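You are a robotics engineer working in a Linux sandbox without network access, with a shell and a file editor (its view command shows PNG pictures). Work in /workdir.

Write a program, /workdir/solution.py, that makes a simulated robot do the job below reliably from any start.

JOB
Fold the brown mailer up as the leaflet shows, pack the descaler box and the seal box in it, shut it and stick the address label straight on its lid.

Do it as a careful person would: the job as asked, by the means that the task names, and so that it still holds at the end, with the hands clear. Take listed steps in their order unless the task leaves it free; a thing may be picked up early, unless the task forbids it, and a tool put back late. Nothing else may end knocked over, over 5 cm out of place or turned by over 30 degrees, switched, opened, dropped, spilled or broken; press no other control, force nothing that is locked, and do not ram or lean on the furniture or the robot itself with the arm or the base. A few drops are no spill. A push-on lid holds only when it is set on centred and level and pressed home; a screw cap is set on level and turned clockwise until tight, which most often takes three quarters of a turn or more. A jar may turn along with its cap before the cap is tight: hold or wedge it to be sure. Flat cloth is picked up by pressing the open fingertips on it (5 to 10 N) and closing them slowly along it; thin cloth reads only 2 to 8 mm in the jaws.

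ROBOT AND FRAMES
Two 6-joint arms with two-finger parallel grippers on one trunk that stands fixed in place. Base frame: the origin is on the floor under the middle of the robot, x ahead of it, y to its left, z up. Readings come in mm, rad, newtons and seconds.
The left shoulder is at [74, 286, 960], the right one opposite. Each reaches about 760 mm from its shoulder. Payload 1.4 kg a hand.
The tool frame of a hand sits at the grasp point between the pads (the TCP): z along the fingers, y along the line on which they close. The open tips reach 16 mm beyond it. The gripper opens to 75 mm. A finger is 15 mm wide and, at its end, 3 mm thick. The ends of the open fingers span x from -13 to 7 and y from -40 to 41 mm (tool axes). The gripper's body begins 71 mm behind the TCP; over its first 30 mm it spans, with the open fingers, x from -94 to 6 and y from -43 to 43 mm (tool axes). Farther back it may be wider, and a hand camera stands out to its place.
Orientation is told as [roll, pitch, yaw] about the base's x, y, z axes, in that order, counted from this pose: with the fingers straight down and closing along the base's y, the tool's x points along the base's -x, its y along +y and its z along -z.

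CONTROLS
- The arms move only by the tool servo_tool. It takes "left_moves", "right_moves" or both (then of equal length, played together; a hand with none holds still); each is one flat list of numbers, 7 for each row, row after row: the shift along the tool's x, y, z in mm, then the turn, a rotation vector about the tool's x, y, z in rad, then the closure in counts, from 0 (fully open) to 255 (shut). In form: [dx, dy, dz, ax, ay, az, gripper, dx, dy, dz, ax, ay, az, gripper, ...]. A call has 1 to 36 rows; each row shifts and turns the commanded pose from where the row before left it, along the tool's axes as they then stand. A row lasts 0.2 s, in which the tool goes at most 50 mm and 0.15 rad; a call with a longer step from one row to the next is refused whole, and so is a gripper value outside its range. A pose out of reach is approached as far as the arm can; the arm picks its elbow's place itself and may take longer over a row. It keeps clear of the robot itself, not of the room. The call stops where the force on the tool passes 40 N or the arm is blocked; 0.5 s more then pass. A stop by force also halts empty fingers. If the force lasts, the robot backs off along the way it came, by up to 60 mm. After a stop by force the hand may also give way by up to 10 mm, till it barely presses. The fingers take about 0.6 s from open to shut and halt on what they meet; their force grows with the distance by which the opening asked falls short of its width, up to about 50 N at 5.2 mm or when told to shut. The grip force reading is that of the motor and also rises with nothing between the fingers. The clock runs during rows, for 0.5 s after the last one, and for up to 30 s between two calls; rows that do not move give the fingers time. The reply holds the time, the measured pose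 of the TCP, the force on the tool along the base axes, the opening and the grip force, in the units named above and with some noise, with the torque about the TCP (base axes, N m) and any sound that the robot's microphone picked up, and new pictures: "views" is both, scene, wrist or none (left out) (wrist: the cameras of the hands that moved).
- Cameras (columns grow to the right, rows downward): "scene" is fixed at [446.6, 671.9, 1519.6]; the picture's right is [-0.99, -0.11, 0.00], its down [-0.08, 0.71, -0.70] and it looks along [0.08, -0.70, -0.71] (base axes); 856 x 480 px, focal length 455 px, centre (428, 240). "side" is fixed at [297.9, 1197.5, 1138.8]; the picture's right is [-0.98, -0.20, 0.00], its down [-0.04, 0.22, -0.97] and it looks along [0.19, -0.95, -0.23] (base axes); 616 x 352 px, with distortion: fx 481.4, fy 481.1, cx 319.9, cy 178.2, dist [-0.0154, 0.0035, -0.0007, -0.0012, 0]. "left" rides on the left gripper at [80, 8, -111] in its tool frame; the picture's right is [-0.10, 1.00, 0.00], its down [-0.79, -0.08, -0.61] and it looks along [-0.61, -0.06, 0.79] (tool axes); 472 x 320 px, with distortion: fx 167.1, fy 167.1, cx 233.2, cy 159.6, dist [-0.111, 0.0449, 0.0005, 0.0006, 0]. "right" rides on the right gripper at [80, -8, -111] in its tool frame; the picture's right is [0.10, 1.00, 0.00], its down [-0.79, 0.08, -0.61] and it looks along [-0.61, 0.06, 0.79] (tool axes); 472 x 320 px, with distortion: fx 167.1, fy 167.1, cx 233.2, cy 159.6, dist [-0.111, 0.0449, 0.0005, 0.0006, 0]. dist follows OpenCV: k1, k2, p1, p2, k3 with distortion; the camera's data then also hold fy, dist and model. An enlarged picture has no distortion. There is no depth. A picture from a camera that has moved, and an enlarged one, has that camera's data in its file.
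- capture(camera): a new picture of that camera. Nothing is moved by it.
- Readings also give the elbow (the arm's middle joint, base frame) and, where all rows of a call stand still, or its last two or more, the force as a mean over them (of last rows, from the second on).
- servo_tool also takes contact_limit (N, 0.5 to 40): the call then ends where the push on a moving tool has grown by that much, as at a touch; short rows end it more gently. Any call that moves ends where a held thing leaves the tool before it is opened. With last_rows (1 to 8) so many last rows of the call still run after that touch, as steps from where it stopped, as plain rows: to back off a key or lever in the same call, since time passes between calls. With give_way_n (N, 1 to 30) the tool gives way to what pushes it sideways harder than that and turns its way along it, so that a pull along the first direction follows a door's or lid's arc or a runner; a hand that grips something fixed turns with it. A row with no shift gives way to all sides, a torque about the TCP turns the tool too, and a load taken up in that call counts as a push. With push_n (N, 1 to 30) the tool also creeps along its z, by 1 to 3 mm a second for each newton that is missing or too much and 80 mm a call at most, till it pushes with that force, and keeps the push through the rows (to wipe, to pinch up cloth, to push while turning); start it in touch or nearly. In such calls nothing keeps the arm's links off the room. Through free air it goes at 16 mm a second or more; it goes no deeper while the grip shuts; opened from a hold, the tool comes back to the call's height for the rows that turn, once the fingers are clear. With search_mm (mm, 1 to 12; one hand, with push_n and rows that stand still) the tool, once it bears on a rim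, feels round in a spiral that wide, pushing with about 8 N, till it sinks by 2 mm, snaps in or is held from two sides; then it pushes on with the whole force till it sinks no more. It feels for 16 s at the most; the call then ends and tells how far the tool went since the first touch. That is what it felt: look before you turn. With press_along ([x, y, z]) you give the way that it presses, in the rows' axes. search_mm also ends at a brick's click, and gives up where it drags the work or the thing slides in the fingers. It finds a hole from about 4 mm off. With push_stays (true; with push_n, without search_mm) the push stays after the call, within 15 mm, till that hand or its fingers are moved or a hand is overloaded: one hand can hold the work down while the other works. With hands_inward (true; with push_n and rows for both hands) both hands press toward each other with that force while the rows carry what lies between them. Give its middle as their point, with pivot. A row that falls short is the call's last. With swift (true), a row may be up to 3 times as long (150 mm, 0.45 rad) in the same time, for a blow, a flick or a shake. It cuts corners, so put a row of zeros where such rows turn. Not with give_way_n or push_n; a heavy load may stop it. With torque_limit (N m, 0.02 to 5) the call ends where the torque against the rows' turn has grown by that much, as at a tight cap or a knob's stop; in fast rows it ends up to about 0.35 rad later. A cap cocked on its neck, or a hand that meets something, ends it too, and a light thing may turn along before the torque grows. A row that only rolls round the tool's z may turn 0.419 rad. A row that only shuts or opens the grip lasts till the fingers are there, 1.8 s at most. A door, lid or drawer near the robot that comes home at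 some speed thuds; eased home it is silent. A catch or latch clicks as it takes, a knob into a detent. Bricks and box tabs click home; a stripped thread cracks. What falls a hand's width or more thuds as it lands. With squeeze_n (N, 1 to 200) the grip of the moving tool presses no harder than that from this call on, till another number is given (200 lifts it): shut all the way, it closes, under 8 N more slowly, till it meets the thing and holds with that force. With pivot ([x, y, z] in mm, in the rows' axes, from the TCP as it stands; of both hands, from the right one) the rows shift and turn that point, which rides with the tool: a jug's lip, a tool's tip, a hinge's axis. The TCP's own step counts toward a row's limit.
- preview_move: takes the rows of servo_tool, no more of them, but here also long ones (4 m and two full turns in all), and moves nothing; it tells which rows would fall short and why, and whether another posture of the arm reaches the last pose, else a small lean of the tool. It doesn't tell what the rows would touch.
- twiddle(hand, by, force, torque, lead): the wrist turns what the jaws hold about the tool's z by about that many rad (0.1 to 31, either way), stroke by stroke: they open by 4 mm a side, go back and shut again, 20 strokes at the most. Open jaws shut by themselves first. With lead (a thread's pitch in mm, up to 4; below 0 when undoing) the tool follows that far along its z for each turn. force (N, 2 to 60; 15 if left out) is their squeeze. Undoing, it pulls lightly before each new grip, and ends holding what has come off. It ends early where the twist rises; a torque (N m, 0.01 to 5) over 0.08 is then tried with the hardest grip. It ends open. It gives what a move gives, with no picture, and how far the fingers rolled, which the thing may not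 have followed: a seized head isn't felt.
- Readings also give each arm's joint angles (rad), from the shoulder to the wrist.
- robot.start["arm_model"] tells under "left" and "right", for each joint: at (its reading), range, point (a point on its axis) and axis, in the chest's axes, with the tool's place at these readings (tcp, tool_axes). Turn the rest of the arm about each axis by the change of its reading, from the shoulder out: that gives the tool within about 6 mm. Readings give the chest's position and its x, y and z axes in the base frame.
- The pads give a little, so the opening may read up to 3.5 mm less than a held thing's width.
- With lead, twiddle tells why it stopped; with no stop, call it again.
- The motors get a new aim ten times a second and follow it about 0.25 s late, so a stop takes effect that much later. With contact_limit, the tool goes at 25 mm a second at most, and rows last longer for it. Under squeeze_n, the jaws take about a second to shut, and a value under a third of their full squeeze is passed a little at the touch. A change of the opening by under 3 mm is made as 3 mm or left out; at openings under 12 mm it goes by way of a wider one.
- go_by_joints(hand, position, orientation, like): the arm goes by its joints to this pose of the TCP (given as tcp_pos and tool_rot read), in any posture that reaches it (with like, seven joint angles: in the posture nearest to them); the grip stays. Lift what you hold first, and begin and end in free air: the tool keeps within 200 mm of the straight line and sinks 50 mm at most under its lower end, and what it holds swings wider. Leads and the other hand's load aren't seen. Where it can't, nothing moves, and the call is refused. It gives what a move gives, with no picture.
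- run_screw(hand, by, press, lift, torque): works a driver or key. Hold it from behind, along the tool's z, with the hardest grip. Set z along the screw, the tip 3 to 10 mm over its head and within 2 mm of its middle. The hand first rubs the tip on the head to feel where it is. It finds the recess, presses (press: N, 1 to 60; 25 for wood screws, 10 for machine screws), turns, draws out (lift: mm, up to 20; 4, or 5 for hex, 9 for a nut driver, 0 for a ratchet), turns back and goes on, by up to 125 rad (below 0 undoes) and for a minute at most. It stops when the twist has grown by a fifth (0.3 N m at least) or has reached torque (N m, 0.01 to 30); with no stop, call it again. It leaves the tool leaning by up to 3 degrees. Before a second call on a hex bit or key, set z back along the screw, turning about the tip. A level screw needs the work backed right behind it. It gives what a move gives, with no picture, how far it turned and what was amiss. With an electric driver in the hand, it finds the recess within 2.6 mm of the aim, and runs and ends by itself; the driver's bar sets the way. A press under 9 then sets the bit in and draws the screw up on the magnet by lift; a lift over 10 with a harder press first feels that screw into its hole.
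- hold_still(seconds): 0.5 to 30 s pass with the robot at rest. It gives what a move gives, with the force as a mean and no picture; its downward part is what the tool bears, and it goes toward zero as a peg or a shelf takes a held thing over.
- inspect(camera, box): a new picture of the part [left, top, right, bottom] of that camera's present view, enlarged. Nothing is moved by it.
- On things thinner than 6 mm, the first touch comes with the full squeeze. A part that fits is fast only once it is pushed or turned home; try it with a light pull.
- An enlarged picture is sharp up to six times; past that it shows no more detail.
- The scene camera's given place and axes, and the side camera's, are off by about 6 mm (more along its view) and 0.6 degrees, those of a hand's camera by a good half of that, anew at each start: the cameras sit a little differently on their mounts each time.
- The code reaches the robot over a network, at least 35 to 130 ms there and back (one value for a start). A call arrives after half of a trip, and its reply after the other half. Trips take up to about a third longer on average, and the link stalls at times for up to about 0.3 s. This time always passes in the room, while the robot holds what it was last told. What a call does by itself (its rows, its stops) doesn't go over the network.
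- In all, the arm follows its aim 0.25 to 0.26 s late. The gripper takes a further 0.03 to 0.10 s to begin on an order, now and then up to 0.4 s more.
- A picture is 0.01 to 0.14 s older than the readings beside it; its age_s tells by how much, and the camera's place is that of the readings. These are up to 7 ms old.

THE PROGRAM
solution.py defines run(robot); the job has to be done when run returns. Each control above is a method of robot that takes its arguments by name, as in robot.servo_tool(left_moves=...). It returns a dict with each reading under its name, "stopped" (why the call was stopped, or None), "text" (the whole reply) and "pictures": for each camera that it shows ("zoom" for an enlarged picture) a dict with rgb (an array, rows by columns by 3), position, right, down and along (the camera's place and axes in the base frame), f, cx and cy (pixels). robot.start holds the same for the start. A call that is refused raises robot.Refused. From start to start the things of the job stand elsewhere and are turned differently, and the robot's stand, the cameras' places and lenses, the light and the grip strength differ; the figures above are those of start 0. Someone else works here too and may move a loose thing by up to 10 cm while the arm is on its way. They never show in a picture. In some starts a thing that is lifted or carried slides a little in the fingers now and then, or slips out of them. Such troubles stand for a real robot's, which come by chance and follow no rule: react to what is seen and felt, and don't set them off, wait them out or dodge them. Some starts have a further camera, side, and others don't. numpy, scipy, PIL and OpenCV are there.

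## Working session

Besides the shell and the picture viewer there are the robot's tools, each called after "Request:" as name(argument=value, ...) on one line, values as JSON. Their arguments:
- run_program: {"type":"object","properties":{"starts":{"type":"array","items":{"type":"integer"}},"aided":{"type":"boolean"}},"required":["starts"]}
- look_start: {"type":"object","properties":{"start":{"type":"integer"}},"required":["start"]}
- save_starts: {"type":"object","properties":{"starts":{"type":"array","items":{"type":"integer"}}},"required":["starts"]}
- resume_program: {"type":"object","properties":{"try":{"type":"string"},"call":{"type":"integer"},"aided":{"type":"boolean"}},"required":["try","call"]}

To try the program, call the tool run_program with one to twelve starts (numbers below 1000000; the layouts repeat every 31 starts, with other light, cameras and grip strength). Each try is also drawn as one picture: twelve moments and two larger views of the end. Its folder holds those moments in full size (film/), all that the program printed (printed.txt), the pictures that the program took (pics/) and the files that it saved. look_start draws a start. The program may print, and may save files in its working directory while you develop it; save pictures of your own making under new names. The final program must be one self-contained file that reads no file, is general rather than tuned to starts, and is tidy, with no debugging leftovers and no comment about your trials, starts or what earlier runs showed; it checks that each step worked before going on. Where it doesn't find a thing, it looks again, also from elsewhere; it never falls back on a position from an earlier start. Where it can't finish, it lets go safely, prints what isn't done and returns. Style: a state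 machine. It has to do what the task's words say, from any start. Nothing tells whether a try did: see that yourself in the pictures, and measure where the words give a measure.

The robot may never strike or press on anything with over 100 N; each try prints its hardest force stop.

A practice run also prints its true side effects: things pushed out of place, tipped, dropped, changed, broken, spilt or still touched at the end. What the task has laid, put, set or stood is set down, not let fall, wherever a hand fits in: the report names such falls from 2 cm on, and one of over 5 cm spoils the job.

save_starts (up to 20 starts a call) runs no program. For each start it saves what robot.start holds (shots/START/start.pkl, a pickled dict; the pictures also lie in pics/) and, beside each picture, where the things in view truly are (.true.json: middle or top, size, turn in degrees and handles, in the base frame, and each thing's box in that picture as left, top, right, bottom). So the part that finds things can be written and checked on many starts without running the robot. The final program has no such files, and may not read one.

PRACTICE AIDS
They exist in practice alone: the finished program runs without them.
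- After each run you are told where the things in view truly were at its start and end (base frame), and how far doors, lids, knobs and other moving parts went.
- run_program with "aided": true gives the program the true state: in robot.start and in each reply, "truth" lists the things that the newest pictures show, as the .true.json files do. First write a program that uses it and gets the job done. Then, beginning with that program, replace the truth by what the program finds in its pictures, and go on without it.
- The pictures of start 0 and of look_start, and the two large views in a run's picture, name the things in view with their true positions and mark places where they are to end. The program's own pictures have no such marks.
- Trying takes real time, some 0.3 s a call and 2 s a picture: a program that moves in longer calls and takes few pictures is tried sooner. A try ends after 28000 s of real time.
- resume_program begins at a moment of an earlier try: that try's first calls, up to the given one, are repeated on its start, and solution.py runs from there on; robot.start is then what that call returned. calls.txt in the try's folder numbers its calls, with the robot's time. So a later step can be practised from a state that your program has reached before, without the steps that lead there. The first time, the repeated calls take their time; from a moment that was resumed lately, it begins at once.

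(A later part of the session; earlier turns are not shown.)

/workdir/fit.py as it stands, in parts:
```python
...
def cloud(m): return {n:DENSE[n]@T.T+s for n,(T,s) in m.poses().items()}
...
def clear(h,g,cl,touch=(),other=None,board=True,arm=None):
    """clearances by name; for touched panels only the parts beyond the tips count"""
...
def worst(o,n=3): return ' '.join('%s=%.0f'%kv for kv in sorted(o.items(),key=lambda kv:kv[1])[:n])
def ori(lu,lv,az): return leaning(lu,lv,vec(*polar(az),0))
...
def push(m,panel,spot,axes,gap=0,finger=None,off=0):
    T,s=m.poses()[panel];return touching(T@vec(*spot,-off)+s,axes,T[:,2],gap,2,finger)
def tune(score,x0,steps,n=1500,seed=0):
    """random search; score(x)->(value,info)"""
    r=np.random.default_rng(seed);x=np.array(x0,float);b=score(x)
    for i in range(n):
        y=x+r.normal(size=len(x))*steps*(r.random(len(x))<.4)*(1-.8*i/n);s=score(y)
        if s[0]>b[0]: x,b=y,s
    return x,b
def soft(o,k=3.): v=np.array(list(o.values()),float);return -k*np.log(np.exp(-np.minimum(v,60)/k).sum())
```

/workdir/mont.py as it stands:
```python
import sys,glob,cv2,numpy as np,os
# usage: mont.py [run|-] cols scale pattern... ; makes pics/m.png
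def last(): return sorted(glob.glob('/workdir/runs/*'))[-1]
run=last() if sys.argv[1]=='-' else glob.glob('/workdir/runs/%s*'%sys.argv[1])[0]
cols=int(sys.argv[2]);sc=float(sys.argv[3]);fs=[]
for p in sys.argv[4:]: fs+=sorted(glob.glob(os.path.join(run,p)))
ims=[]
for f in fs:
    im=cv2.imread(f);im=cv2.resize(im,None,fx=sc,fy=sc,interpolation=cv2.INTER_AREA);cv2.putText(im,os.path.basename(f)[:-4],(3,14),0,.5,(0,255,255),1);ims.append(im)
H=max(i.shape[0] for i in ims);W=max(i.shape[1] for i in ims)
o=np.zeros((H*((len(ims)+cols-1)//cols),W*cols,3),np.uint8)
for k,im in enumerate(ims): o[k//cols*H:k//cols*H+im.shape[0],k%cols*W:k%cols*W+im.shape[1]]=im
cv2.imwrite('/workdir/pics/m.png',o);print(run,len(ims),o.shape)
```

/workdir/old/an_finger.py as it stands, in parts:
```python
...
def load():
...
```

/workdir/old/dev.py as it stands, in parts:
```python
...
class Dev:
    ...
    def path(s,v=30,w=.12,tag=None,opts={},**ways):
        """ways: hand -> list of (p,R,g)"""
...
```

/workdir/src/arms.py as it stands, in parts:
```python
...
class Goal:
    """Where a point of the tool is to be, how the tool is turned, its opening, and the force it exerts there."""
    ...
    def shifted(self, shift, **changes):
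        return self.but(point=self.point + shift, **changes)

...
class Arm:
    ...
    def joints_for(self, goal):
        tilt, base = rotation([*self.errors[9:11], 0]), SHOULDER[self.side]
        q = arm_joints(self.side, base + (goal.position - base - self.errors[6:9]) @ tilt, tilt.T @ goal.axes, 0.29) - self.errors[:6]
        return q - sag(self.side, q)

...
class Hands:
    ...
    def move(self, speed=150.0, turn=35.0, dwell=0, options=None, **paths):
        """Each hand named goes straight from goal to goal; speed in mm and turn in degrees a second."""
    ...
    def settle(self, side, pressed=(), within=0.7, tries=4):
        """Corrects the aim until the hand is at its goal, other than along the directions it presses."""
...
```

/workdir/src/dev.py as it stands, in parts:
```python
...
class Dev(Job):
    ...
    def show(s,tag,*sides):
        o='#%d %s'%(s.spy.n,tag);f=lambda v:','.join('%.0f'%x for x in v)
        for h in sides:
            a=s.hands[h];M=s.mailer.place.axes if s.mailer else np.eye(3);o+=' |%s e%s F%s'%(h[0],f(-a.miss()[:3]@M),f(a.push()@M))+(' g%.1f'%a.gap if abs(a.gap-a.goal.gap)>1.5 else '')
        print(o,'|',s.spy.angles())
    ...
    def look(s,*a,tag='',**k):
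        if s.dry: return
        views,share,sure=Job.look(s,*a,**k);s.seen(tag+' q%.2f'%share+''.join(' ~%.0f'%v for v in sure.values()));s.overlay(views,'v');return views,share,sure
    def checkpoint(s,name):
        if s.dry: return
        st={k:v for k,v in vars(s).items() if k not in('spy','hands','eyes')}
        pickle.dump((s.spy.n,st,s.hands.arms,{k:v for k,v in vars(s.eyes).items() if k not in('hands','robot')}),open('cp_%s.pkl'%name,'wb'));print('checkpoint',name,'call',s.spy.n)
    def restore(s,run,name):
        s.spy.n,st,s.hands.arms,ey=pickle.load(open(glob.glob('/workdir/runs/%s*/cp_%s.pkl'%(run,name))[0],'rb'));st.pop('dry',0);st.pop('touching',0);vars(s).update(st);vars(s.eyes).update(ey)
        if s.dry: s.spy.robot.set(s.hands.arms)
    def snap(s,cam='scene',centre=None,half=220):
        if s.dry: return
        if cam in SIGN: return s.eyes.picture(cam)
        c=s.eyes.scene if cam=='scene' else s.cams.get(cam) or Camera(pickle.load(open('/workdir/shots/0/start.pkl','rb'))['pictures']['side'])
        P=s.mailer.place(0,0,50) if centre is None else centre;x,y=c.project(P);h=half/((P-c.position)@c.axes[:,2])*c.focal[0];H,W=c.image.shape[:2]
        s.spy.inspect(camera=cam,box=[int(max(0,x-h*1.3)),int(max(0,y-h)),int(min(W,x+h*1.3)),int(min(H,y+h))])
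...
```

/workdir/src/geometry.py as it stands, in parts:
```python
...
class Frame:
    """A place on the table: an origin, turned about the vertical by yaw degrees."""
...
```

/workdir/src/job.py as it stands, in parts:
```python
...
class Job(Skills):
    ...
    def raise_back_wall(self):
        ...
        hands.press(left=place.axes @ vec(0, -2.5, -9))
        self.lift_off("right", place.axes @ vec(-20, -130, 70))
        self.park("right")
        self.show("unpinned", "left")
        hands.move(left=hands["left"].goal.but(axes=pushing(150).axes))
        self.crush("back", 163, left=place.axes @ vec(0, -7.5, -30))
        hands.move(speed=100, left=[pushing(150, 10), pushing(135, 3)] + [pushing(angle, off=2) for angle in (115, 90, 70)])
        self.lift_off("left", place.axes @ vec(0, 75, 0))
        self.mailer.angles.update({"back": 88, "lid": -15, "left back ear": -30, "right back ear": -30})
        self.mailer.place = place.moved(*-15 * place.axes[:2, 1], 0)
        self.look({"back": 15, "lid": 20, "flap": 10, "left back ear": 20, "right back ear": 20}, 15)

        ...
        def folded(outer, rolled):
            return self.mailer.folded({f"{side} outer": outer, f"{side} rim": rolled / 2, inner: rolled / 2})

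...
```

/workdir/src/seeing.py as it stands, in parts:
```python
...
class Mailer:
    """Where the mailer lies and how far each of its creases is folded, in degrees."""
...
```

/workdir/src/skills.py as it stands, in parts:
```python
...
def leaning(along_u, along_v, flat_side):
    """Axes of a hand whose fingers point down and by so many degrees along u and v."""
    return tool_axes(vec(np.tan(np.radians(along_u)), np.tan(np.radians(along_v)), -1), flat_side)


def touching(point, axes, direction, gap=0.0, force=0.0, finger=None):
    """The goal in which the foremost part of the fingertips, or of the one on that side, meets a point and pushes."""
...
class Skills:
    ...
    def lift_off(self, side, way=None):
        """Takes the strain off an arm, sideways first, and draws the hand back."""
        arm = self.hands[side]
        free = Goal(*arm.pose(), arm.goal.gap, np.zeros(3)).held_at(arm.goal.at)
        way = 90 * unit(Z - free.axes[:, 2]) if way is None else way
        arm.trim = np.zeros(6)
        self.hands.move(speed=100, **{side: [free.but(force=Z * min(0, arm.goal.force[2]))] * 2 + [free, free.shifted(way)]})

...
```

Request:
resume_program(try="060_start0", call=245, aided=true)

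```text
start 0: the program ran to its end; ended at 513 s after 79 calls; force stops 0; side effects: sp box front is still touched; sp box right side is still touched; sp box right inner is still touched; picture: runs/061_start0/film.png
truly, at the start (base frame, mm): brown mailer middle [424.0, 115.0, 741.0], turned -84.0 degrees; descaler box middle [561.0, -416.0, 762.0], turned -17.0 degrees; brown mailer inside top [428.0, 115.0, 743.0], turned -84.0 degrees; seal box middle [586.0, -335.0, 761.0], turned -17.0 degrees; address label middle [616.0, -241.0, 827.0], turned -17.0 degrees; brown mailer right front ear middle [345.0, -16.0, 741.0], turned to -0.0 degrees (shut 90.0, open 0.0); brown mailer front wall middle [332.0, 106.0, 741.0], turned to 0.0 degrees (shut 90.0, open 0.0); brown mailer right outer wall middle [437.0, -15.0, 741.0], turned to 0.0 degrees (shut 90.0, open 0.0); brown mailer right wall top middle [440.0, -49.0, 741.0], turned to 0.0 degrees (shut 90.0, open 0.0); brown mailer left front ear middle [321.0, 228.0, 741.0], turned to -0.0 degrees (shut 90.0, open 0.0); brown mailer right inner wall middle [443.0, -84.0, 741.0], turned to 0.0 degrees (shut 90.0, open 0.0); brown mailer left outer wall middle [412.0, 244.0, 741.0], turned to 0.0 degrees (shut 90.0, open 0.0); brown mailer right back ear middle [527.0, 2.0, 741.0], turned to 0.0 degrees (shut 90.0, open 0.0); brown mailer back wall middle [517.0, 124.0, 741.0], turned to -0.0 degrees (shut 90.0, open 0.0); brown mailer left wall top middle [408.0, 279.0, 741.0], turned to 0.0 degrees (shut 90.0, open 0.0); brown mailer left inner wall middle [405.0, 313.0, 741.0], turned to 0.0 degrees (shut 90.0, open 0.0)
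truly, at the end (base frame, mm): brown mailer middle [398.0, 238.0, 741.0], turned -77.0 degrees; descaler box middle [561.0, -416.0, 762.0], turned -17.0 degrees; brown mailer inside top [402.0, 239.0, 743.0], turned -77.0 degrees; seal box middle [586.0, -335.0, 761.0], turned -17.0 degrees; address label middle [616.0, -241.0, 827.0], turned -17.0 degrees; brown mailer right outer wall middle [420.0, 142.0, 773.0], turned to 90.0 degrees (shut 90.0, open 0.0); brown mailer right inner wall middle [418.0, 148.0, 776.0], turned to 111.0 degrees (shut 90.0, open 0.0); brown mailer right wall top middle [419.0, 145.0, 806.0], turned to 69.0 degrees (shut 90.0, open 0.0); brown mailer right front ear middle [386.0, 138.0, 772.0], turned to 89.6 degrees (shut 90.0, open 0.0); brown mailer right back ear middle [455.0, 153.0, 774.0], turned to 89.6 degrees (shut 90.0, open 0.0); brown mailer front wall middle [338.0, 224.0, 773.0], turned to 89.8 degrees (shut 90.0, open 0.0); brown mailer left front ear middle [297.0, 336.0, 772.0], turned to -33.9 degrees (shut 90.0, open 0.0); brown mailer left outer wall middle [369.0, 365.0, 742.0], turned to 0.6 degrees (shut 90.0, open 0.0); brown mailer back wall middle [461.0, 252.0, 773.0], turned to 84.6 degrees (shut 90.0, open 0.0); brown mailer right lid wing middle [498.0, 147.0, 864.0], turned to -0.0 degrees (shut 90.0, open 0.0); brown mailer left wall top middle [362.0, 399.0, 742.0], turned to -0.0 degrees (shut 90.0, open 0.0)
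truly, parts that move: brown mailer right front ear turns from 90 (shut) to 0 (open) degrees: -0 at the start, -39.2 to 149.5 on the way, 89.6 at the end; brown mailer front wall turns from 90 (shut) to 0 (open) degrees: 0 at the start, 0 to 92.7 on the way, 89.8 at the end; brown mailer right outer wall turns from 90 (shut) to 0 (open) degrees: 0 at the start, 0 to 90.4 on the way, 90 at the end; brown mailer right wall top turns from 90 (shut) to 0 (open) degrees: 0 at the start, 0 to 87.3 on the way, 69 at the end; brown mailer left front ear turns from 90 (shut) to 0 (open) degrees: -0 at the start, -34 to -0 on the way, -33.9 at the end; brown mailer right inner wall turns from 90 (shut) to 0 (open) degrees: 0 at the start, -3 to 111 on the way, 111 at the end; brown mailer left outer wall turns from 90 (shut) to 0 (open) degrees: 0 at the start, 0 to 0.8 on the way, 0.6 at the end; brown mailer right back ear turns from 90 (shut) to 0 (open) degrees: 0 at the start, -37.6 to 148.2 on the way, 89.6 at the end
2 F=90 lbe?-33 lfe=-33 LID?-4 rbe=81 rfe=82 RI=8 RO=15 RT=21
#297 gripped |r e-6,-0,3 F-1,0,-0 g2.3 | 394,344,742 y-85 B=82 F=90 lbe?-33 lfe=-33 LID?-4 rbe=81 rfe=82 RI=15 RO=16 RT=27
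#298 pulled |r e-10,-1,1 F2,-1,3 g2.1 |l e-6,-4,-1 F0,0,-18 g2.1 | 394,344,742 y-86 t1 B=82 F=91 lbe?-33 lfe=-33 LID?-4 rbe=81 rfe=87 RI=6 RO=47 RT=16
#301 carried |r e-8,1,5 F-0,0,1 g2.1 |l e2,-2,-0 F-0,0,-18 g2.1 | 398,237,743 y-78 t1 B=82 F=91 lbe?-33 lfe=-33 LID?-4 rbe=81 rfe=87 RI=5 RO=51 RT=14
#302 outer 55 |r e-8,-0,-5 F1,-1,4 g2.1 |l e1,-2,-0 F-0,0,-18 g2.1 | 398,236,743 y-78 t1 B=82 F=90 lbe?-33 lfe=-33 LID?-4 rbe=83 rfe=88 RI=3 RO=62 RT=12
#303 outer 75 |r e-2,-1,-9 F-1,-1,3 g2.1 |l e1,-2,-0 F-0,0,-18 g2.1 | 398,236,743 y-78 t1 B=82 F=90 lbe?-33 lfe=-33 LID?-4 rbe=86 rfe=88 RI=1 RO=76 RT=9
#304 outer 88 |r e1,-2,-9 F-2,-1,2 g2.1 |l e1,-2,-0 F-0,0,-18 g2.1 | 398,236,743 y-78 t1 B?82 F=90 lbe?-33 lfe=-33 LID=-4 rbe=88 rfe=89 RI=-1 RO=86 RT=6
#305 outer 96 |r e5,-1,-9 F-3,-1,1 g2.1 |l e1,-2,-0 F-0,0,-18 g2.1 | 398,236,742 y-78 B?82 F=90 lbe?-33 lfe=-33 LID=-4 rbe=90 rfe=90 RI=-3 RO=90 RT=6
#308 released | 397,236,742 y-78 B=82 F=90 lbe?-33 lfe=-33 LID?-4 rbe=81 rfe=86 RI=3 RO=43 RT=12
   seen  q0.81 ~1 ~3 ~0 [399.3 232.9] -78.4 front=90 back=82 lid=-4 lfe=-32 lbe=-36 rfe=81 rbe=81 ro=43 rr=6 ri=11
checkpoint H call 311
#315 roll (180, 88) |r e3,-2,-3 F-1,0,-0 | 397,236,742 y-78 B=82 F=90 lbe?-33 lfe=-33 LID?-4 rbe=81 rfe=86 RI=3 RO=43 RT=12
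#316 roll (150, 103) |r e-0,0,1 F-1,0,0 | 397,236,742 y-78 B=82 F=90 lbe?-33 lfe=-33 LID?-4 rbe=83 rfe=87 RI=4 RO=59 RT=12
#317 roll (105, 116) |r e-0,-0,2 F-1,0,0 | 397,236,742 y-78 B=82 F=90 lbe?-33 lfe=-33 LID?-4 rbe=87 rfe=89 RI=5 RO=81 RT=14
#318 roll (63, 108) |r e6,-4,-9 F-4,1,-2 | 398,236,741 y-78 B=82 F=90 lbe?-33 lfe=-33 LID?-4 rbe=90 rfe=90 RI=14 RO=90 RT=35
#319 roll (45, 85) |r e3,-1,-2 F-6,2,-3 | 398,236,741 y-78 B=82 F=90 lbe?-33 lfe=-33 LID?-4 rbe=90 rfe=90 RI=15 RO=90 RT=61
#320 roll (42, 66) |r e2,-0,-2 F-4,2,-4 | 398,237,741 y-78 B=83 F=89 lbe?-33 lfe=-33 LID?-4 rbe=90 rfe=90 RI=28 RO=90 RT=70
#321 roll (48, 41) |r e2,1,2 F-3,1,-5 | 398,237,741 y-78 B=83 F=89 lbe?-33 lfe=-33 LID?-4 rbe=90 rfe=90 RI=44 RO=90 RT=80
#322 roll (66, 22) |r e2,3,6 F-3,2,-5 g30.8 | 398,237,741 y-78 B=84 F=89 lbe?-33 lfe=-33 LID?-4 rbe=90 rfe=90 RI=66 RO=90 RT=87
#323 pinched False |r e1,6,3 F-1,1,-2 g8.6 |l e-0,-1,-1 F-0,0,-18 g2.1 | 398,238,741 y-77 B=84 F=89 lbe?-33 lfe=-33 LID?-4 rbe=89 rfe=89 RI=111 RO=90 RT=69
checkpoint P call 324
```

```bash
cd /workdir; head -42 runs/061_start0/printed.txt | cut -c1-150; ls runs/061_start0/pics | tail; tail -5 runs/061_start0/calls.txt | cut -c1-300; python3 mont.py - 1 1 'pics/*324*zoom.png'
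```

```text
   seen  q0.88 ~1 ~1 [385.6 285.2] -85.5 front=90 back=90 lid=-4 lfe=-32 lbe=-36 rfe=-36 rbe=-37
#255 ready |r e0,1,0 F-1,0,-0 | 383,288,742 y-85 B=89 F=90 lbe=-37 lfe=-33 LID?-4 rbe=-37 rfe?-33
#256 ear -8 |r e-4,-8,-7 F0,-0,0 | 383,288,742 y-85 B=88 F=90 lbe?-37 lfe=-33 LID?-4 rbe=6 rfe=-33
#257 ear 35 |r e-0,1,-5 F0,-1,1 | 383,288,742 y-85 B=88 F=90 lbe?-37 lfe=-33 LID?-4 rbe=35 rfe=-33
#258 ear 78 |r e1,2,-4 F1,-1,2 | 383,288,742 y-85 B=88 F=90 lbe?-37 lfe=-33 LID?-4 rbe=77 rfe=-33
#259 ear 121 |r e-1,1,10 F-2,1,-1 | 383,288,742 y-85 B=81 F=90 lbe?-37 lfe=-33 LID?-4 rbe=120 rfe=-33
#260 ear 150 |r e-1,2,6 F-1,1,-0 | 383,288,742 y-85 B=81 F=90 lbe?-37 lfe=-33 LID=-4 rbe=148 rfe=-33
#262 most |r e0,1,-1 F-0,-0,0 | 383,288,742 y-85 B=81 F=90 lbe?-37 lfe=-33 LID=-4 rbe=147 rfe=-33
#264 done | 383,288,742 y-85 B=81 F=90 lbe?-37 lfe=-33 LID?-4 rbe=81 rfe=-33
#269 ready |r e-1,-7,7 F-3,2,-2 | 384,289,742 y-85 B=81 F=89 lbe=-37 lfe=-33 LID?-4 rbe=81 rfe=-39
#270 ear -7 |r e-3,5,8 F-1,2,-2 | 384,289,742 y-85 B=81 F=89 lbe=-37 lfe=-33 LID?-4 rbe=81 rfe=8
#271 ear 36 |r e-2,0,0 F-0,1,-1 | 384,289,742 y-85 B=81 F=90 lbe=-37 lfe=-33 LID?-4 rbe=81 rfe=36
#272 ear 79 |r e4,-1,-5 F-2,1,-0 | 384,289,742 y-85 B=81 F=90 lbe?-37 lfe=-33 LID?-4 rbe=81 rfe=73
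#273 ear 121 |r e-1,-5,-3 F2,-2,2 | 384,289,742 y-85 B=81 F=90 lbe?-37 lfe=-33 LID?-4 rbe=81 rfe=123
#274 ear 150 |r e2,-0,-1 F0,-1,1 | 384,289,742 y-85 B=81 F=89 lbe?-37 lfe=-33 LID?-4 rbe=81 rfe=148
#276 most |r e1,0,-4 F-0,-1,0 | 384,289,742 y-85 B=81 F=89 lbe?-37 lfe=-33 LID?-4 rbe=81 rfe=149
#278 done | 384,289,742 y-85 B=81 F=89 lbe=-37 lfe=-33 LID?-4 rbe=81 rfe=82
checkpoint E call 279
   seen  q0.42 [400.2 335.1] -86.6 front=90 back=90 lid=-4 lfe=-32 lbe=-36 rfe=81 rbe=81
#288 beside |r e-1,-1,1 F-1,1,-1 |l e-3,-3,-4 F1,-0,3 g2.1 | 396,341,748 y-86 t3 B=82 F=87 lbe=-33 lfe=-33 LID?-4 rbe=81 rfe=81
#289 on edge |r e1,5,-3 F-0,-1,2 |l e-4,-4,-4 F1,-0,4 g2.1 | 395,342,748 y-86 t3 B=82 F=87 lbe=-33 lfe=-33 LID?-4 rbe=81 rfe=81 RO=2 RT=1
#291 scooped 30 |r e2,4,-4 F-0,-2,3 |l e-6,-4,-1 F0,0,-19 g2.1 | 394,344,742 y-85 B=82 F=90 lbe?-33 lfe=-33 LID?-4 rbe=81 rfe=81 RI=4 RO=9 RT=5
#292 scooped 45 |r e6,4,-4 F-0,-2,3 |l e-6,-4,-1 F0,0,-19 g2.1 | 394,344,742 y-85 B=82 F=90 lbe?-33 lfe=-33 LID?-4 rbe=81 rfe=82 RI=8 RO=13 RT=9
#293 scooped 60 |r e8,3,-2 F-2,-1,1 |l e-6,-4,-1 F0,0,-19 g2.1 | 394,344,742 y-85 B=82 F=90 lbe?-33 lfe=-33 LID?-4 rbe=81 rfe=82 RI=14 RO=15 RT=15
#294 scooped 68 |r e-1,1,6 F-3,-0,-0 |l e-6,-4,-1 F0,0,-19 g2.1 | 394,344,741 y-85 B=82 F=90 lbe?-33 lfe=-33 LID?-4 rbe=81 rfe=82 RI=14 RO=19 RT=26
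#296 round |r e-1,-1,-1 F-2,0,-0 | 394,344,742 y-85 B=82 F=90 lbe?-33 lfe=-33 LID?-4 rbe=81 rfe=82 RI=8 RO=15 RT=21
#297 gripped |r e-6,-0,3 F-1,0,-0 g2.3 | 394,344,742 y-85 B=82 F=90 lbe?-33 lfe=-33 LID?-4 rbe=81 rfe=82 RI=15 RO=16 RT=27
#298 pulled |r e-10,-1,1 F2,-1,3 g2.1 |l e-6,-4,-1 F0,0,-18 g2.1 | 394,344,742 y-86 t1 B=82 F=91 lbe?-33 lfe=-33 LID?-4 rbe=81 rfe=87 RI=6 RO=47 RT=16
#301 carried |r e-8,1,5 F-0,0,1 g2.1 |l e2,-2,-0 F-0,0,-18 g2.1 | 398,237,743 y-78 t1 B=82 F=91 lbe?-33 lfe=-33 LID?-4 rbe=81 rfe=87 RI=5 RO=51 RT=14
#302 outer 55 |r e-8,-0,-5 F1,-1,4 g2.1 |l e1,-2,-0 F-0,0,-18 g2.1 | 398,236,743 y-78 t1 B=82 F=90 lbe?-33 lfe=-33 LID?-4 rbe=83 rfe=88 RI=3 RO=62 RT=
#303 outer 75 |r e-2,-1,-9 F-1,-1,3 g2.1 |l e1,-2,-0 F-0,0,-18 g2.1 | 398,236,743 y-78 t1 B=82 F=90 lbe?-33 lfe=-33 LID?-4 rbe=86 rfe=88 RI=1 RO=76 RT
#304 outer 88 |r e1,-2,-9 F-2,-1,2 g2.1 |l e1,-2,-0 F-0,0,-18 g2.1 | 398,236,743 y-78 t1 B?82 F=90 lbe?-33 lfe=-33 LID=-4 rbe=88 rfe=89 RI=-1 RO=86 RT
#305 outer 96 |r e5,-1,-9 F-3,-1,1 g2.1 |l e1,-2,-0 F-0,0,-18 g2.1 | 398,236,742 y-78 B?82 F=90 lbe?-33 lfe=-33 LID=-4 rbe=90 rfe=90 RI=-3 RO=90 RT=6
#308 released | 397,236,742 y-78 B=82 F=90 lbe?-33 lfe=-33 LID?-4 rbe=81 rfe=86 RI=3 RO=43 RT=12
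   seen  q0.81 ~1 ~3 ~0 [399.3 232.9] -78.4 front=90 back=82 lid=-4 lfe=-32 lbe=-36 rfe=81 rbe=81 ro=43 rr=6 ri=11
checkpoint H call 311
#315 roll (180, 88) |r e3,-2,-3 F-1,0,-0 | 397,236,742 y-78 B=82 F=90 lbe?-33 lfe=-33 LID?-4 rbe=81 rfe=86 RI=3 RO=43 RT=12
#316 roll (150, 103) |r e-0,0,1 F-1,0,0 | 397,236,742 y-78 B=82 F=90 lbe?-33 lfe=-33 LID?-4 rbe=83 rfe=87 RI=4 RO=59 RT=12
#317 roll (105, 116) |r e-0,-0,2 F-1,0,0 | 397,236,742 y-78 B=82 F=90 lbe?-33 lfe=-33 LID?-4 rbe=87 rfe=89 RI=5 RO=81 RT=14
#318 roll (63, 108) |r e6,-4,-9 F-4,1,-2 | 398,236,741 y-78 B=82 F=90 lbe?-33 lfe=-33 LID?-4 rbe=90 rfe=90 RI=14 RO=90 RT=35
#319 roll (45, 85) |r e3,-1,-2 F-6,2,-3 | 398,236,741 y-78 B=82 F=90 lbe?-33 lfe=-33 LID?-4 rbe=90 rfe=90 RI=15 RO=90 RT=61
#320 roll (42, 66) |r e2,-0,-2 F-4,2,-4 | 398,237,741 y-78 B=83 F=89 lbe?-33 lfe=-33 LID?-4 rbe=90 rfe=90 RI=28 RO=90 RT=70
331_right.json
331_right.png
356_zoom.json
356_zoom.png
357_left.json
357_left.png
358_right.json
358_right.png
372_zoom.json
372_zoom.png
320 508.7 s servo_tool
321 510.0 s servo_tool
322 511.1 s servo_tool
323 513.1 s servo_tool
324 513.2 s inspectTraceback (most recent call last):
  File "/workdir/mont.py", line 10, in <module>
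    H=max(i.shape[0] for i in ims);W=max(i.shape[1] for i in ims)
ValueError: max() iterable argument is empty
```

```bash
cd /workdir; ls runs/061_start0/pics/*.png; python3 mont.py - 1 1 'pics/372_zoom.png'
```

```text
runs/061_start0/pics/289_left.png
runs/061_start0/pics/294_zoom.png
runs/061_start0/pics/295_left.png
runs/061_start0/pics/310_right.png
runs/061_start0/pics/325_right.png
runs/061_start0/pics/329_zoom.png
runs/061_start0/pics/330_left.png
runs/061_start0/pics/331_right.png
runs/061_start0/pics/356_zoom.png
runs/061_start0/pics/357_left.png
runs/061_start0/pics/358_right.png
runs/061_start0/pics/372_zoom.png
/workdir/runs/061_start0 1 (480, 856, 3)
```

View /workdir/pics/m.png

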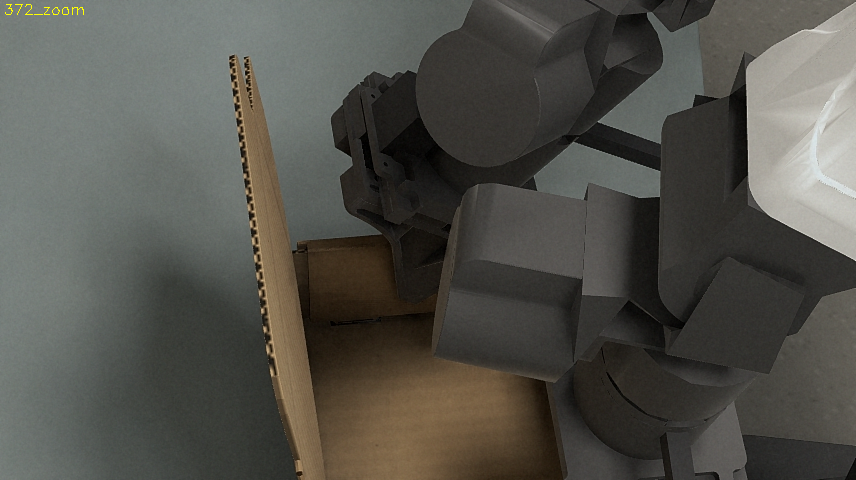

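```bash
cd /workdir; cat > solution.py <<'EOF'
import sys; sys.path.insert(0,'/workdir/src')
from dev import *
@experiment
def run(d):
    d.restore('061_start0','P');H=d.hands
    d.touching=tuple(PANELS)
    print(d.spy.start['text'][:1500])
    g=H['right'].goal
    for f in (4,8,12):
        H.heard='';H.move(dwell=3,right=g.but(force=-f*Z));d.show('down %d %s'%(f,'click' in H.heard),'right')
    H.move(right=g)
    H.heard='';H.move(dwell=4,options=dict(squeeze_n=200),right=g);d.show('hard %s'%('click' in H.heard),'right');print(H.heard[:1200])
    H.move(dwell=3,right=g.but(gap=16));d.show('open','right')
    H.move(dwell=3,right=g.but(gap=30));d.show('open','right')
    H.move(right=g.shifted(70*Z,gap=30));d.show('out','right');d.snap('scene',d.mailer.place(90,0,30),90);d.snap('right')
EOF
```

```text
(no output)
```

Request:
resume_program(try="061_start0", call=324, aided=true)

```text
start 0: the program ran to its end; ended at 527 s after 10 calls; force stops 0; side effects: sp box front is still touched; picture: runs/062_start0/film.png
truly, at the start (base frame, mm): brown mailer middle [424.0, 115.0, 741.0], turned -84.0 degrees; descaler box middle [561.0, -416.0, 762.0], turned -17.0 degrees; brown mailer inside top [428.0, 115.0, 743.0], turned -84.0 degrees; seal box middle [586.0, -335.0, 761.0], turned -17.0 degrees; address label middle [616.0, -241.0, 827.0], turned -17.0 degrees; brown mailer right front ear middle [345.0, -16.0, 741.0], turned to -0.0 degrees (shut 90.0, open 0.0); brown mailer front wall middle [332.0, 106.0, 741.0], turned to 0.0 degrees (shut 90.0, open 0.0); brown mailer right outer wall middle [437.0, -15.0, 741.0], turned to 0.0 degrees (shut 90.0, open 0.0); brown mailer right wall top middle [440.0, -49.0, 741.0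], turned to 0.0 degrees (shut 90.0, open 0.0); brown mailer left front ear middle [321.0, 228.0, 741.0], turned to -0.0 degrees (shut 90.0, open 0.0); brown mailer right inner wall middle [443.0, -84.0, 741.0], turned to 0.0 degrees (shut 90.0, open 0.0); brown mailer left outer wall middle [412.0, 244.0, 741.0], turned to 0.0 degrees (shut 90.0, open 0.0); brown mailer right back ear middle [527.0, 2.0, 741.0], turned to 0.0 degrees (shut 90.0, open 0.0); brown mailer back wall middle [517.0, 124.0, 741.0], turned to -0.0 degrees (shut 90.0, open 0.0); brown mailer left wall top middle [408.0, 279.0, 741.0], turned to 0.0 degrees (shut 90.0, open 0.0); brown mailer left inner wall middle [405.0, 313.0, 741.0], turned to 0.0 degrees (shut 90.0, open 0.0)
truly, at the end (base frame, mm): brown mailer middle [398.0, 244.0, 742.0], turned -78.0 degrees; descaler box middle [561.0, -416.0, 762.0], turned -17.0 degrees; brown mailer inside top [402.0, 245.0, 743.0], turned -78.0 degrees; seal box middle [586.0, -335.0, 761.0], turned -17.0 degrees; address label middle [616.0, -241.0, 827.0], turned -17.0 degrees; brown mailer right wall top middle [418.0, 151.0, 805.0], turned to 74.1 degrees (shut 90.0, open 0.0); brown mailer right inner wall middle [418.0, 154.0, 775.0], turned to 105.1 degrees (shut 90.0, open 0.0); brown mailer front wall middle [338.0, 231.0, 773.0], turned to 89.4 degrees (shut 90.0, open 0.0); brown mailer right outer wall middle [419.0, 148.0, 773.0], turned to 89.8 degrees (shut 90.0, open 0.0); brown mailer right front ear middle [385.0, 144.0, 772.0], turned to 89.6 degrees (shut 90.0, open 0.0); brown mailer left front ear middle [298.0, 343.0, 772.0], turned to -33.9 degrees (shut 90.0, open 0.0); brown mailer right back ear middle [455.0,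 159.0, 774.0], turned to 89.5 degrees (shut 90.0, open 0.0); brown mailer right lid wing middle [498.0, 152.0, 864.0], turned to -0.0 degrees (shut 90.0, open 0.0); brown mailer left outer wall middle [371.0, 371.0, 742.0], turned to 0.6 degrees (shut 90.0, open 0.0); brown mailer back wall middle [461.0, 257.0, 773.0], turned to 84.7 degrees (shut 90.0, open 0.0); brown mailer lid middle [474.0, 260.0, 863.0], turned to -4.6 degrees (shut 90.0, open 0.0)
truly, parts that move: brown mailer right front ear turns from 90 (shut) to 0 (open) degrees: -0 at the start, -39.2 to 149.5 on the way, 89.6 at the end; brown mailer front wall turns from 90 (shut) to 0 (open) degrees: 0 at the start, 0 to 92.1 on the way, 89.4 at the end; brown mailer right outer wall turns from 90 (shut) to 0 (open) degrees: 0 at the start, 0 to 90.4 on the way, 89.8 at the end; brown mailer right wall top turns from 90 (shut) to 0 (open) degrees: 0 at the start, 0 to 89.5 on the way, 74.1 at the end; brown mailer left front ear turns from 90 (shut) to 0 (open) degrees: -0 at the start, -33.9 to -0 on the way, -33.9 at the end; brown mailer right inner wall turns from 90 (shut) to 0 (open) degrees: 0 at the start, -3.1 to 106.1 on the way, 105.1 at the end; brown mailer left outer wall turns from 90 (shut) to 0 (open) degrees: 0 at the start, 0 to 2.5 on the way, 0.6 at the end; brown mailer right back ear turns from 90 (shut) to 0 (open) degrees: 0 at the start, -37.6 to 148.2 on the way, 89.5 at the end
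3.87 times; it has an f, cx and cy of its own
#325 down 4 False |r e-6,5,6 F-1,1,-7 g8.7 | 398,244,741 y-78 B=84 F=89 lfe=-33 rbe=89 rfe=89 RI=106 RO=89 RT=74
#326 down 8 False |r e-7,5,5 F-1,1,-10 g8.7 | 398,244,741 y-78 B=84 F=89 lfe=-33 rbe=89 rfe=89 RI=106 RO=89 RT=74
#327 down 12 False |r e-8,4,5 F-1,1,-14 g8.7 | 398,244,741 y-78 B=84 F=89 lfe=-33 rbe=89 rfe=89 RI=106 RO=89 RT=74
#329 hard False |r e-4,6,6 F-1,1,-3 g8.7 | 398,244,741 y-78 B=84 F=89 lfe=-33 rbe=89 rfe=89 RI=106 RO=89 RT=74
time_s: 521.8
left_tcp_pos: [325.8, 283.0, 779.7]
left_tool_rot: [-0.023, -0.257, -1.372]
left_contact_force: [-0.2, -0.8, 18.3]
left_mean force: [-0.37, -0.43, 19.15]
left_ft_torque: [-0.04, -0.08, 0.0]
left_finger_gap: 2.1
left_gripper_force: 50.6
left_joint angles: [0.061, 0.297, 0.0, 2.347, 0.45, 1.318, -1.307]
left_elbow: [156.8, 294.0, 1212.0]
right_tcp_pos: [411.8, 161.0, 786.7]
right_tool_rot: [0.112, -0.625, 0.129]
right_contact_force: [-1.1, -0.8, 1.4]
right_mean force: [-1.48, -1.16, 1.9]
right_ft_torque: [-0.22, -0.15, -0.01]
right_finger_gap: 8.7
right_gripper_force: 36.5
right_joint angles: [0.977, 1.047, 0.0, 1.093, 0.475, 1.941, 0.71]
right_elbow: [198.9, -94.1, 1092.2]
right joints allow a turn about the tool's z of: [1.222, -0.698]
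chest position: [-0.2, -0.1, 960.0]
chest axes: [[1.0, 0.0, 0.0003], [0.0, 1.0, 0.0002], [-0.0003, -0.0002, 1.0]]
#330 open |r e-5,4,2 F-1,1,-2 | 398,244,742 y-78 B=84 F=89 lfe=-33 rbe=89 rfe=89 RI=105 RO=89 RT=74
#331 open |r e-5,2,1 F-0,1,-1 | 398,244,742 y-78 B=84 F=89 lfe=-33 rbe=89 rfe=89 RI=105 RO=89 RT=74
#332 out |r e-3,3,-11 F0,-1,1 | 398,244,742 y-78 B=84 F=89 lfe=-33 LID=-4 rbe=89 rfe=89 RI=105 RO=89 RT=74
```

```bash
cd /workdir; grep -h extra runs/06[12]*/printed.txt; grep -il "click\|sound\|heard" runs/*/printed.txt; ls runs/062_start0/pics; python3 mont.py - 2 1 'pics/*.png'
```

```text
374_zoom.json
374_zoom.png
383_zoom.json
383_zoom.png
384_right.json
384_right.png
/workdir/runs/062_start0 3 (960, 1712, 3)
```

View /workdir/pics/m.png

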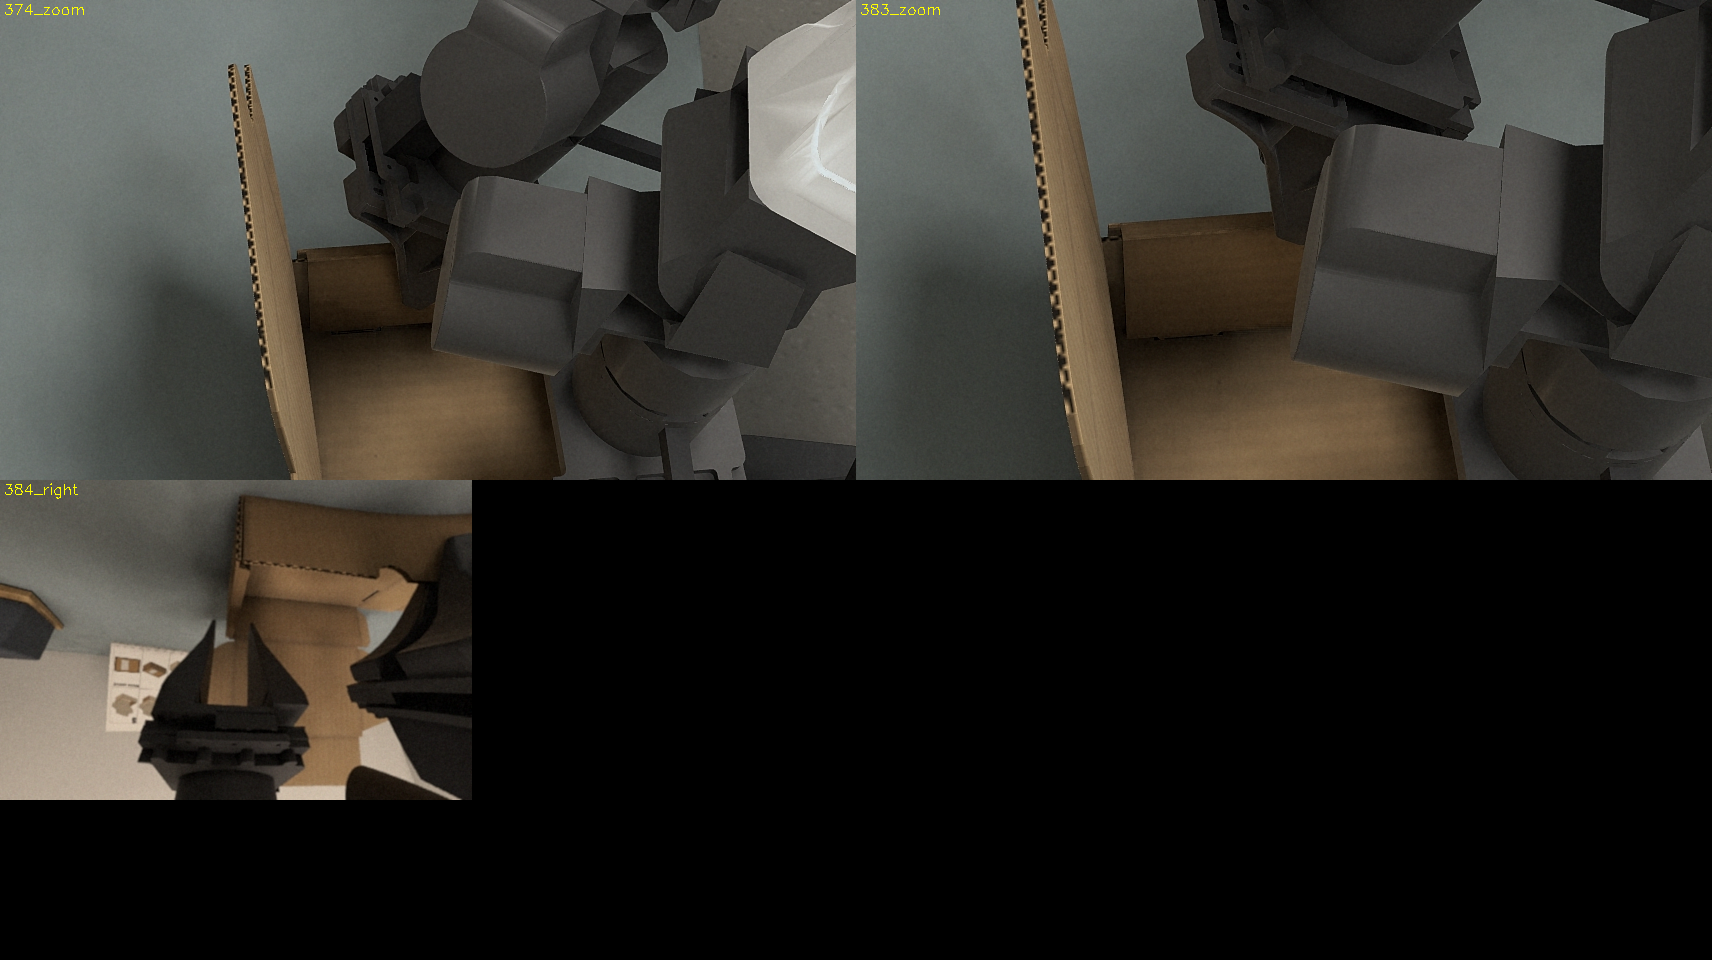

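```bash
cd /workdir; cat > solution.py <<'EOF'
import sys; sys.path.insert(0,'/workdir/src')
from dev import *
@experiment
def run(d):
    d.restore('061_start0','P');H=d.hands
    d.touching=tuple(PANELS)
    g=H['right'].goal
    H.move(dwell=3,right=g.but(gap=30));d.show('open','right')
    H.move(right=g.shifted(70*Z,gap=30));d.look({},8)
    P=d.mailer.place
    t=touching(P(94,5,67),g.axes,-Z);H.move(dwell=3,right=t.shifted(12*Z));H.settle('right');d.show('over','right')
    for f in (3,8,14,20):
        H.heard='';H.move(dwell=2,speed=40,right=t.but(force=-f*Z));d.show('down %d %s'%(f,'click' in H.heard),'right')
    d.lift_off('right',50*Z);d.show('out','right');d.snap('scene',d.mailer.place(90,0,30),90)
    d.checkpoint('R')
EOF
```

```text
(no output)
```

Request:
resume_program(try="061_start0", call=324, aided=true)

```text
start 0: the program ran to its end; ended at 534 s after 16 calls; force stops 0; side effects: sp box front is still touched; picture: runs/063_start0/film.png
truly, at the start (base frame, mm): brown mailer middle [424.0, 115.0, 741.0], turned -84.0 degrees; descaler box middle [561.0, -416.0, 762.0], turned -17.0 degrees; brown mailer inside top [428.0, 115.0, 743.0], turned -84.0 degrees; seal box middle [586.0, -335.0, 761.0], turned -17.0 degrees; address label middle [616.0, -241.0, 827.0], turned -17.0 degrees; brown mailer right front ear middle [345.0, -16.0, 741.0], turned to -0.0 degrees (shut 90.0, open 0.0); brown mailer front wall middle [332.0, 106.0, 741.0], turned to 0.0 degrees (shut 90.0, open 0.0); brown mailer right outer wall middle [437.0, -15.0, 741.0], turned to 0.0 degrees (shut 90.0, open 0.0); brown mailer right wall top middle [440.0, -49.0, 741.0], turned to 0.0 degrees (shut 90.0, open 0.0); brown mailer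 left front ear middle [321.0, 228.0, 741.0], turned to -0.0 degrees (shut 90.0, open 0.0); brown mailer right inner wall middle [443.0, -84.0, 741.0], turned to 0.0 degrees (shut 90.0, open 0.0); brown mailer left outer wall middle [412.0, 244.0, 741.0], turned to 0.0 degrees (shut 90.0, open 0.0); brown mailer right back ear middle [527.0, 2.0, 741.0], turned to 0.0 degrees (shut 90.0, open 0.0); brown mailer back wall middle [517.0, 124.0, 741.0], turned to -0.0 degrees (shut 90.0, open 0.0); brown mailer left wall top middle [408.0, 279.0, 741.0], turned to 0.0 degrees (shut 90.0, open 0.0); brown mailer left inner wall middle [405.0, 313.0, 741.0], turned to 0.0 degrees (shut 90.0, open 0.0)
truly, at the end (base frame, mm): brown mailer middle [398.0, 244.0, 742.0], turned -78.0 degrees; descaler box middle [561.0, -416.0, 762.0], turned -17.0 degrees; brown mailer inside top [402.0, 245.0, 743.0], turned -78.0 degrees; seal box middle [586.0, -335.0, 761.0], turned -17.0 degrees; address label middle [616.0, -241.0, 827.0], turned -17.0 degrees; brown mailer front wall middle [338.0, 231.0, 773.0], turned to 89.4 degrees (shut 90.0, open 0.0); brown mailer right wall top middle [418.0, 151.0, 805.0], turned to 80.6 degrees (shut 90.0, open 0.0); brown mailer left front ear middle [298.0, 343.0, 772.0], turned to -33.9 degrees (shut 90.0, open 0.0); brown mailer right lid wing middle [491.0, 151.0, 865.0], turned to -0.0 degrees (shut 90.0, open 0.0); brown mailer right inner wall middle [418.0, 154.0, 775.0], turned to 98.7 degrees (shut 90.0, open 0.0); brown mailer right outer wall middle [419.0, 148.0, 773.0], turned to 89.6 degrees (shut 90.0, open 0.0); brown mailer right back ear middle [453.0, 158.0, 773.0], turned to 89.5 degrees (shut 90.0, open 0.0); brown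 mailer right front ear middle [385.0, 144.0, 772.0], turned to 89.5 degrees (shut 90.0, open 0.0); brown mailer left outer wall middle [371.0, 371.0, 742.0], turned to 0.6 degrees (shut 90.0, open 0.0); brown mailer lid middle [467.0, 259.0, 864.0], turned to -4.6 degrees (shut 90.0, open 0.0); brown mailer left wall top middle [364.0, 405.0, 742.0], turned to 0.3 degrees (shut 90.0, open 0.0)
truly, parts that move: brown mailer right front ear turns from 90 (shut) to 0 (open) degrees: -0 at the start, -0 to 89.6 on the way, 89.5 at the end; brown mailer front wall turns from 90 (shut) to 0 (open) degrees: 0 at the start, 0 to 89.4 on the way, 89.4 at the end; brown mailer right outer wall turns from 90 (shut) to 0 (open) degrees: 0 at the start, 0 to 89.8 on the way, 89.6 at the end; brown mailer right wall top turns from 90 (shut) to 0 (open) degrees: 0 at the start, 0 to 80.6 on the way, 80.6 at the end; brown mailer left front ear turns from 90 (shut) to 0 (open) degrees: -0 at the start, -33.9 to -0 on the way, -33.9 at the end; brown mailer right inner wall turns from 90 (shut) to 0 (open) degrees: 0 at the start, 0 to 106.1 on the way, 98.7 at the end; brown mailer left outer wall turns from 90 (shut) to 0 (open) degrees: 0 at the start, 0 to 0.6 on the way, 0.6 at the end; brown mailer right back ear turns from 90 (shut) to 0 (open) degrees: 0 at the start, 0 to 89.6 on the way, 89.5 at the end
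#325 open |r e-5,4,4 F-1,1,-2 | 398,244,742 y-78 B=84 F=89 lfe=-33 rbe=89 rfe=89 RI=104 RO=89 RT=74
   seen  q0.38 [400.6 240.9] -78.1 front=90 back=82 lid=-4 lfe=-32 lbe=-36 rfe=81 rbe=81 ro=43 rr=6 ri=11
#334 over |r e1,1,-2 F0,0,1 | 398,244,742 y-78 B=84 F=89 lfe=-33 LID=-4 rbe=89 rfe=89 RI=104 RO=89 RT=74
#335 down 3 False |r e2,-2,2 F-0,1,-4 | 398,244,741 y-78 B=84 F=89 lfe=-33 LID=-4 rbe=89 rfe=89 RI=100 RO=89 RT=78
   #336 extra {'heard': 'click, click'}
#336 down 8 True |r e0,-2,1 F-0,1,-8 | 398,244,741 y-78 B=87 F=89 lfe=-33 LID=-4 rbe=89 rfe=89 RI=98 RO=89 RT=80
#337 down 14 False |r e-0,-3,1 F-0,1,-13 | 398,244,741 y-78 B=88 F=89 lfe=-33 LID=-4 rbe=89 rfe=89 RI=98 RO=89 RT=80
#338 down 20 False |r e-0,-3,1 F-0,1,-13 | 398,244,741 y-78 B=88 F=89 lfe=-33 LID=-4 rbe=89 rfe=89 RI=98 RO=89 RT=80
#339 out |r e-0,1,-1 F0,-0,0 | 398,244,742 y-78 B?88 F=89 lfe=-33 LID=-4 rbe=89 rfe=89 RI=98 RO=89 RT=80
checkpoint R call 340
```

```bash
cd /workdir
cat > /tmp/t.py <<'EOF'
import sys; sys.path.insert(0,'/workdir')
from fit import *
n,st,arms,ey=pickle.load(open('/workdir/runs/059_start0/cp_F.pkl','rb'));m0=st['mailer'];ARM.update(arms)
base={'back':90,'front':90,'lid':-4,**{f'left {w} ear':-36 for w in('front','back')},**{'right '+k:90 for k in('outer','rim','inner','front ear','back ear')}}
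KN=(-36,40,100,150);ANG=(-36,-36,0,40,70,100,125,150)
def opt(tag,ear,sv,mm,x0s):
    S=[mm.folded({ear:a}) for a in ANG];C=[{k:v for k,v in cloud(s).items() if 'right' not in k and k!='flap'} for s in S]
    def score(x):
        K=x[:16].reshape(4,4);o={}
        for i,(a,s,cl) in enumerate(zip(ANG,S,C)):
            p=[np.interp(a,KN,K[:,j]) for j in range(4)]
            g=push(s,ear,(-np.clip(x[16],132,143),sv*(61.5+np.clip(K[0,3],18,36))),place.axes@ori(*p[:3]),off=14 if i==0 else 0)
            for k,v in clear('left',g,cl,(ear,),hold).items(): o['%s@%d'%(k,a)]=v
        return soft(o)-.012*abs(np.diff(K[:,:3],axis=0)).sum(),o
    for x0 in x0s:
        x,(v,o)=tune(score,np.r_[np.ravel(x0),140],np.r_[np.tile(vec(4,4,8,2),4),3],600);print(place.origin[:2],place.yaw,tag,ear[5:10],'%.1f'%v,x[:16].reshape(4,4)[:,:3].round().astype(int).tolist(),x[[3,16]].round(),worst(o,4).replace('left ',''),flush=True)
mir=lambda K:[(-a,b,540-c,d) for a,b,c,d in K]
for p in eval(sys.argv[1]):
  place=Frame(*p);m=Mailer(place,base);hold=Goal(place(95,0,25),place.axes@leaning(0,33,-V),9);print(p,worst(clear('right',hold,cloud(m),tuple(PANELS)[5:]),9),np.degrees(ARM['right'].joints_for(hold)))
  opt('1st','left back ear',1,m,[mir([(-53,17,282,34),(-52,18,275,34),(-47,40,232,33),(-53,55,220,33)])]);opt('2nd','left front ear',-1,m.folded({'left back ear':82}),[mir([(-46,7,247,36),(-45,15,247,38),(-44,43,248,38),(-63,31,248,38)]),[(20,0,270,36),(20,0,270,36),(20,0,270,36),(20,-10,270,36)]])
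EOF
python3 /tmp/t.py "[(398,240,-78)]" & python3 /tmp/t.py "[(420,220,-90)]"; wait
```

```text
(420, 220, -90) lid=3 right rim=4 right inner=4 right outer=5 right wing=12 right back ear=14 right front ear=14 front=22 joint=27 [56.1 60.  61.5 35.3 64.6 52.8]
[420. 220.] -90.0 1st back  9.9 [[55, 32, 267], [50, 35, 278], [51, 41, 318], [55, 54, 327]] [ 34. 143.] back@150=15 wing@150=16 front ear@150=16 lid@150=18
(398, 240, -78) lid=3 right inner=4 right rim=5 right outer=5 right wing=12 right front ear=14 right back ear=14 front=22 joint=26 [56.7 60.5 60.9 30.4 69.  41.3]
[398. 240.] -78.0 1st back  10.0 [[56, 24, 268], [51, 24, 270], [51, 45, 332], [54, 53, 332]] [ 33. 140.] back@150=14 front ear@150=17 wing@150=17 back@125=20
[420. 220.] -90.0 2nd front 4.8 [[40, 3, 287], [48, 4, 287], [48, 48, 289], [67, 36, 288]] [ 39. 134.] front@150=8 back ear@150=10 back ear@125=13 back ear@100=14
[398. 240.] -78.0 2nd front 4.4 [[44, -3, 308], [44, 17, 308], [44, 46, 305], [63, 31, 289]] [ 41. 134.] front@150=8 back ear@150=10 back ear@100=13 back ear@125=14
[420. 220.] -90.0 2nd front 4.6 [[37, 14, 279], [42, 15, 280], [44, 49, 283], [26, -13, 351]] [ 38. 134.] back ear@125=10 front@125=12 front ear@150=13 back ear@100=14
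[398. 240.] -78.0 2nd front 4.2 [[38, -7, 294], [43, -1, 288], [42, 47, 287], [29, -11, 348]] [ 44. 134.] back ear@125=10 front@125=12 front@150=14 front ear@150=14
```

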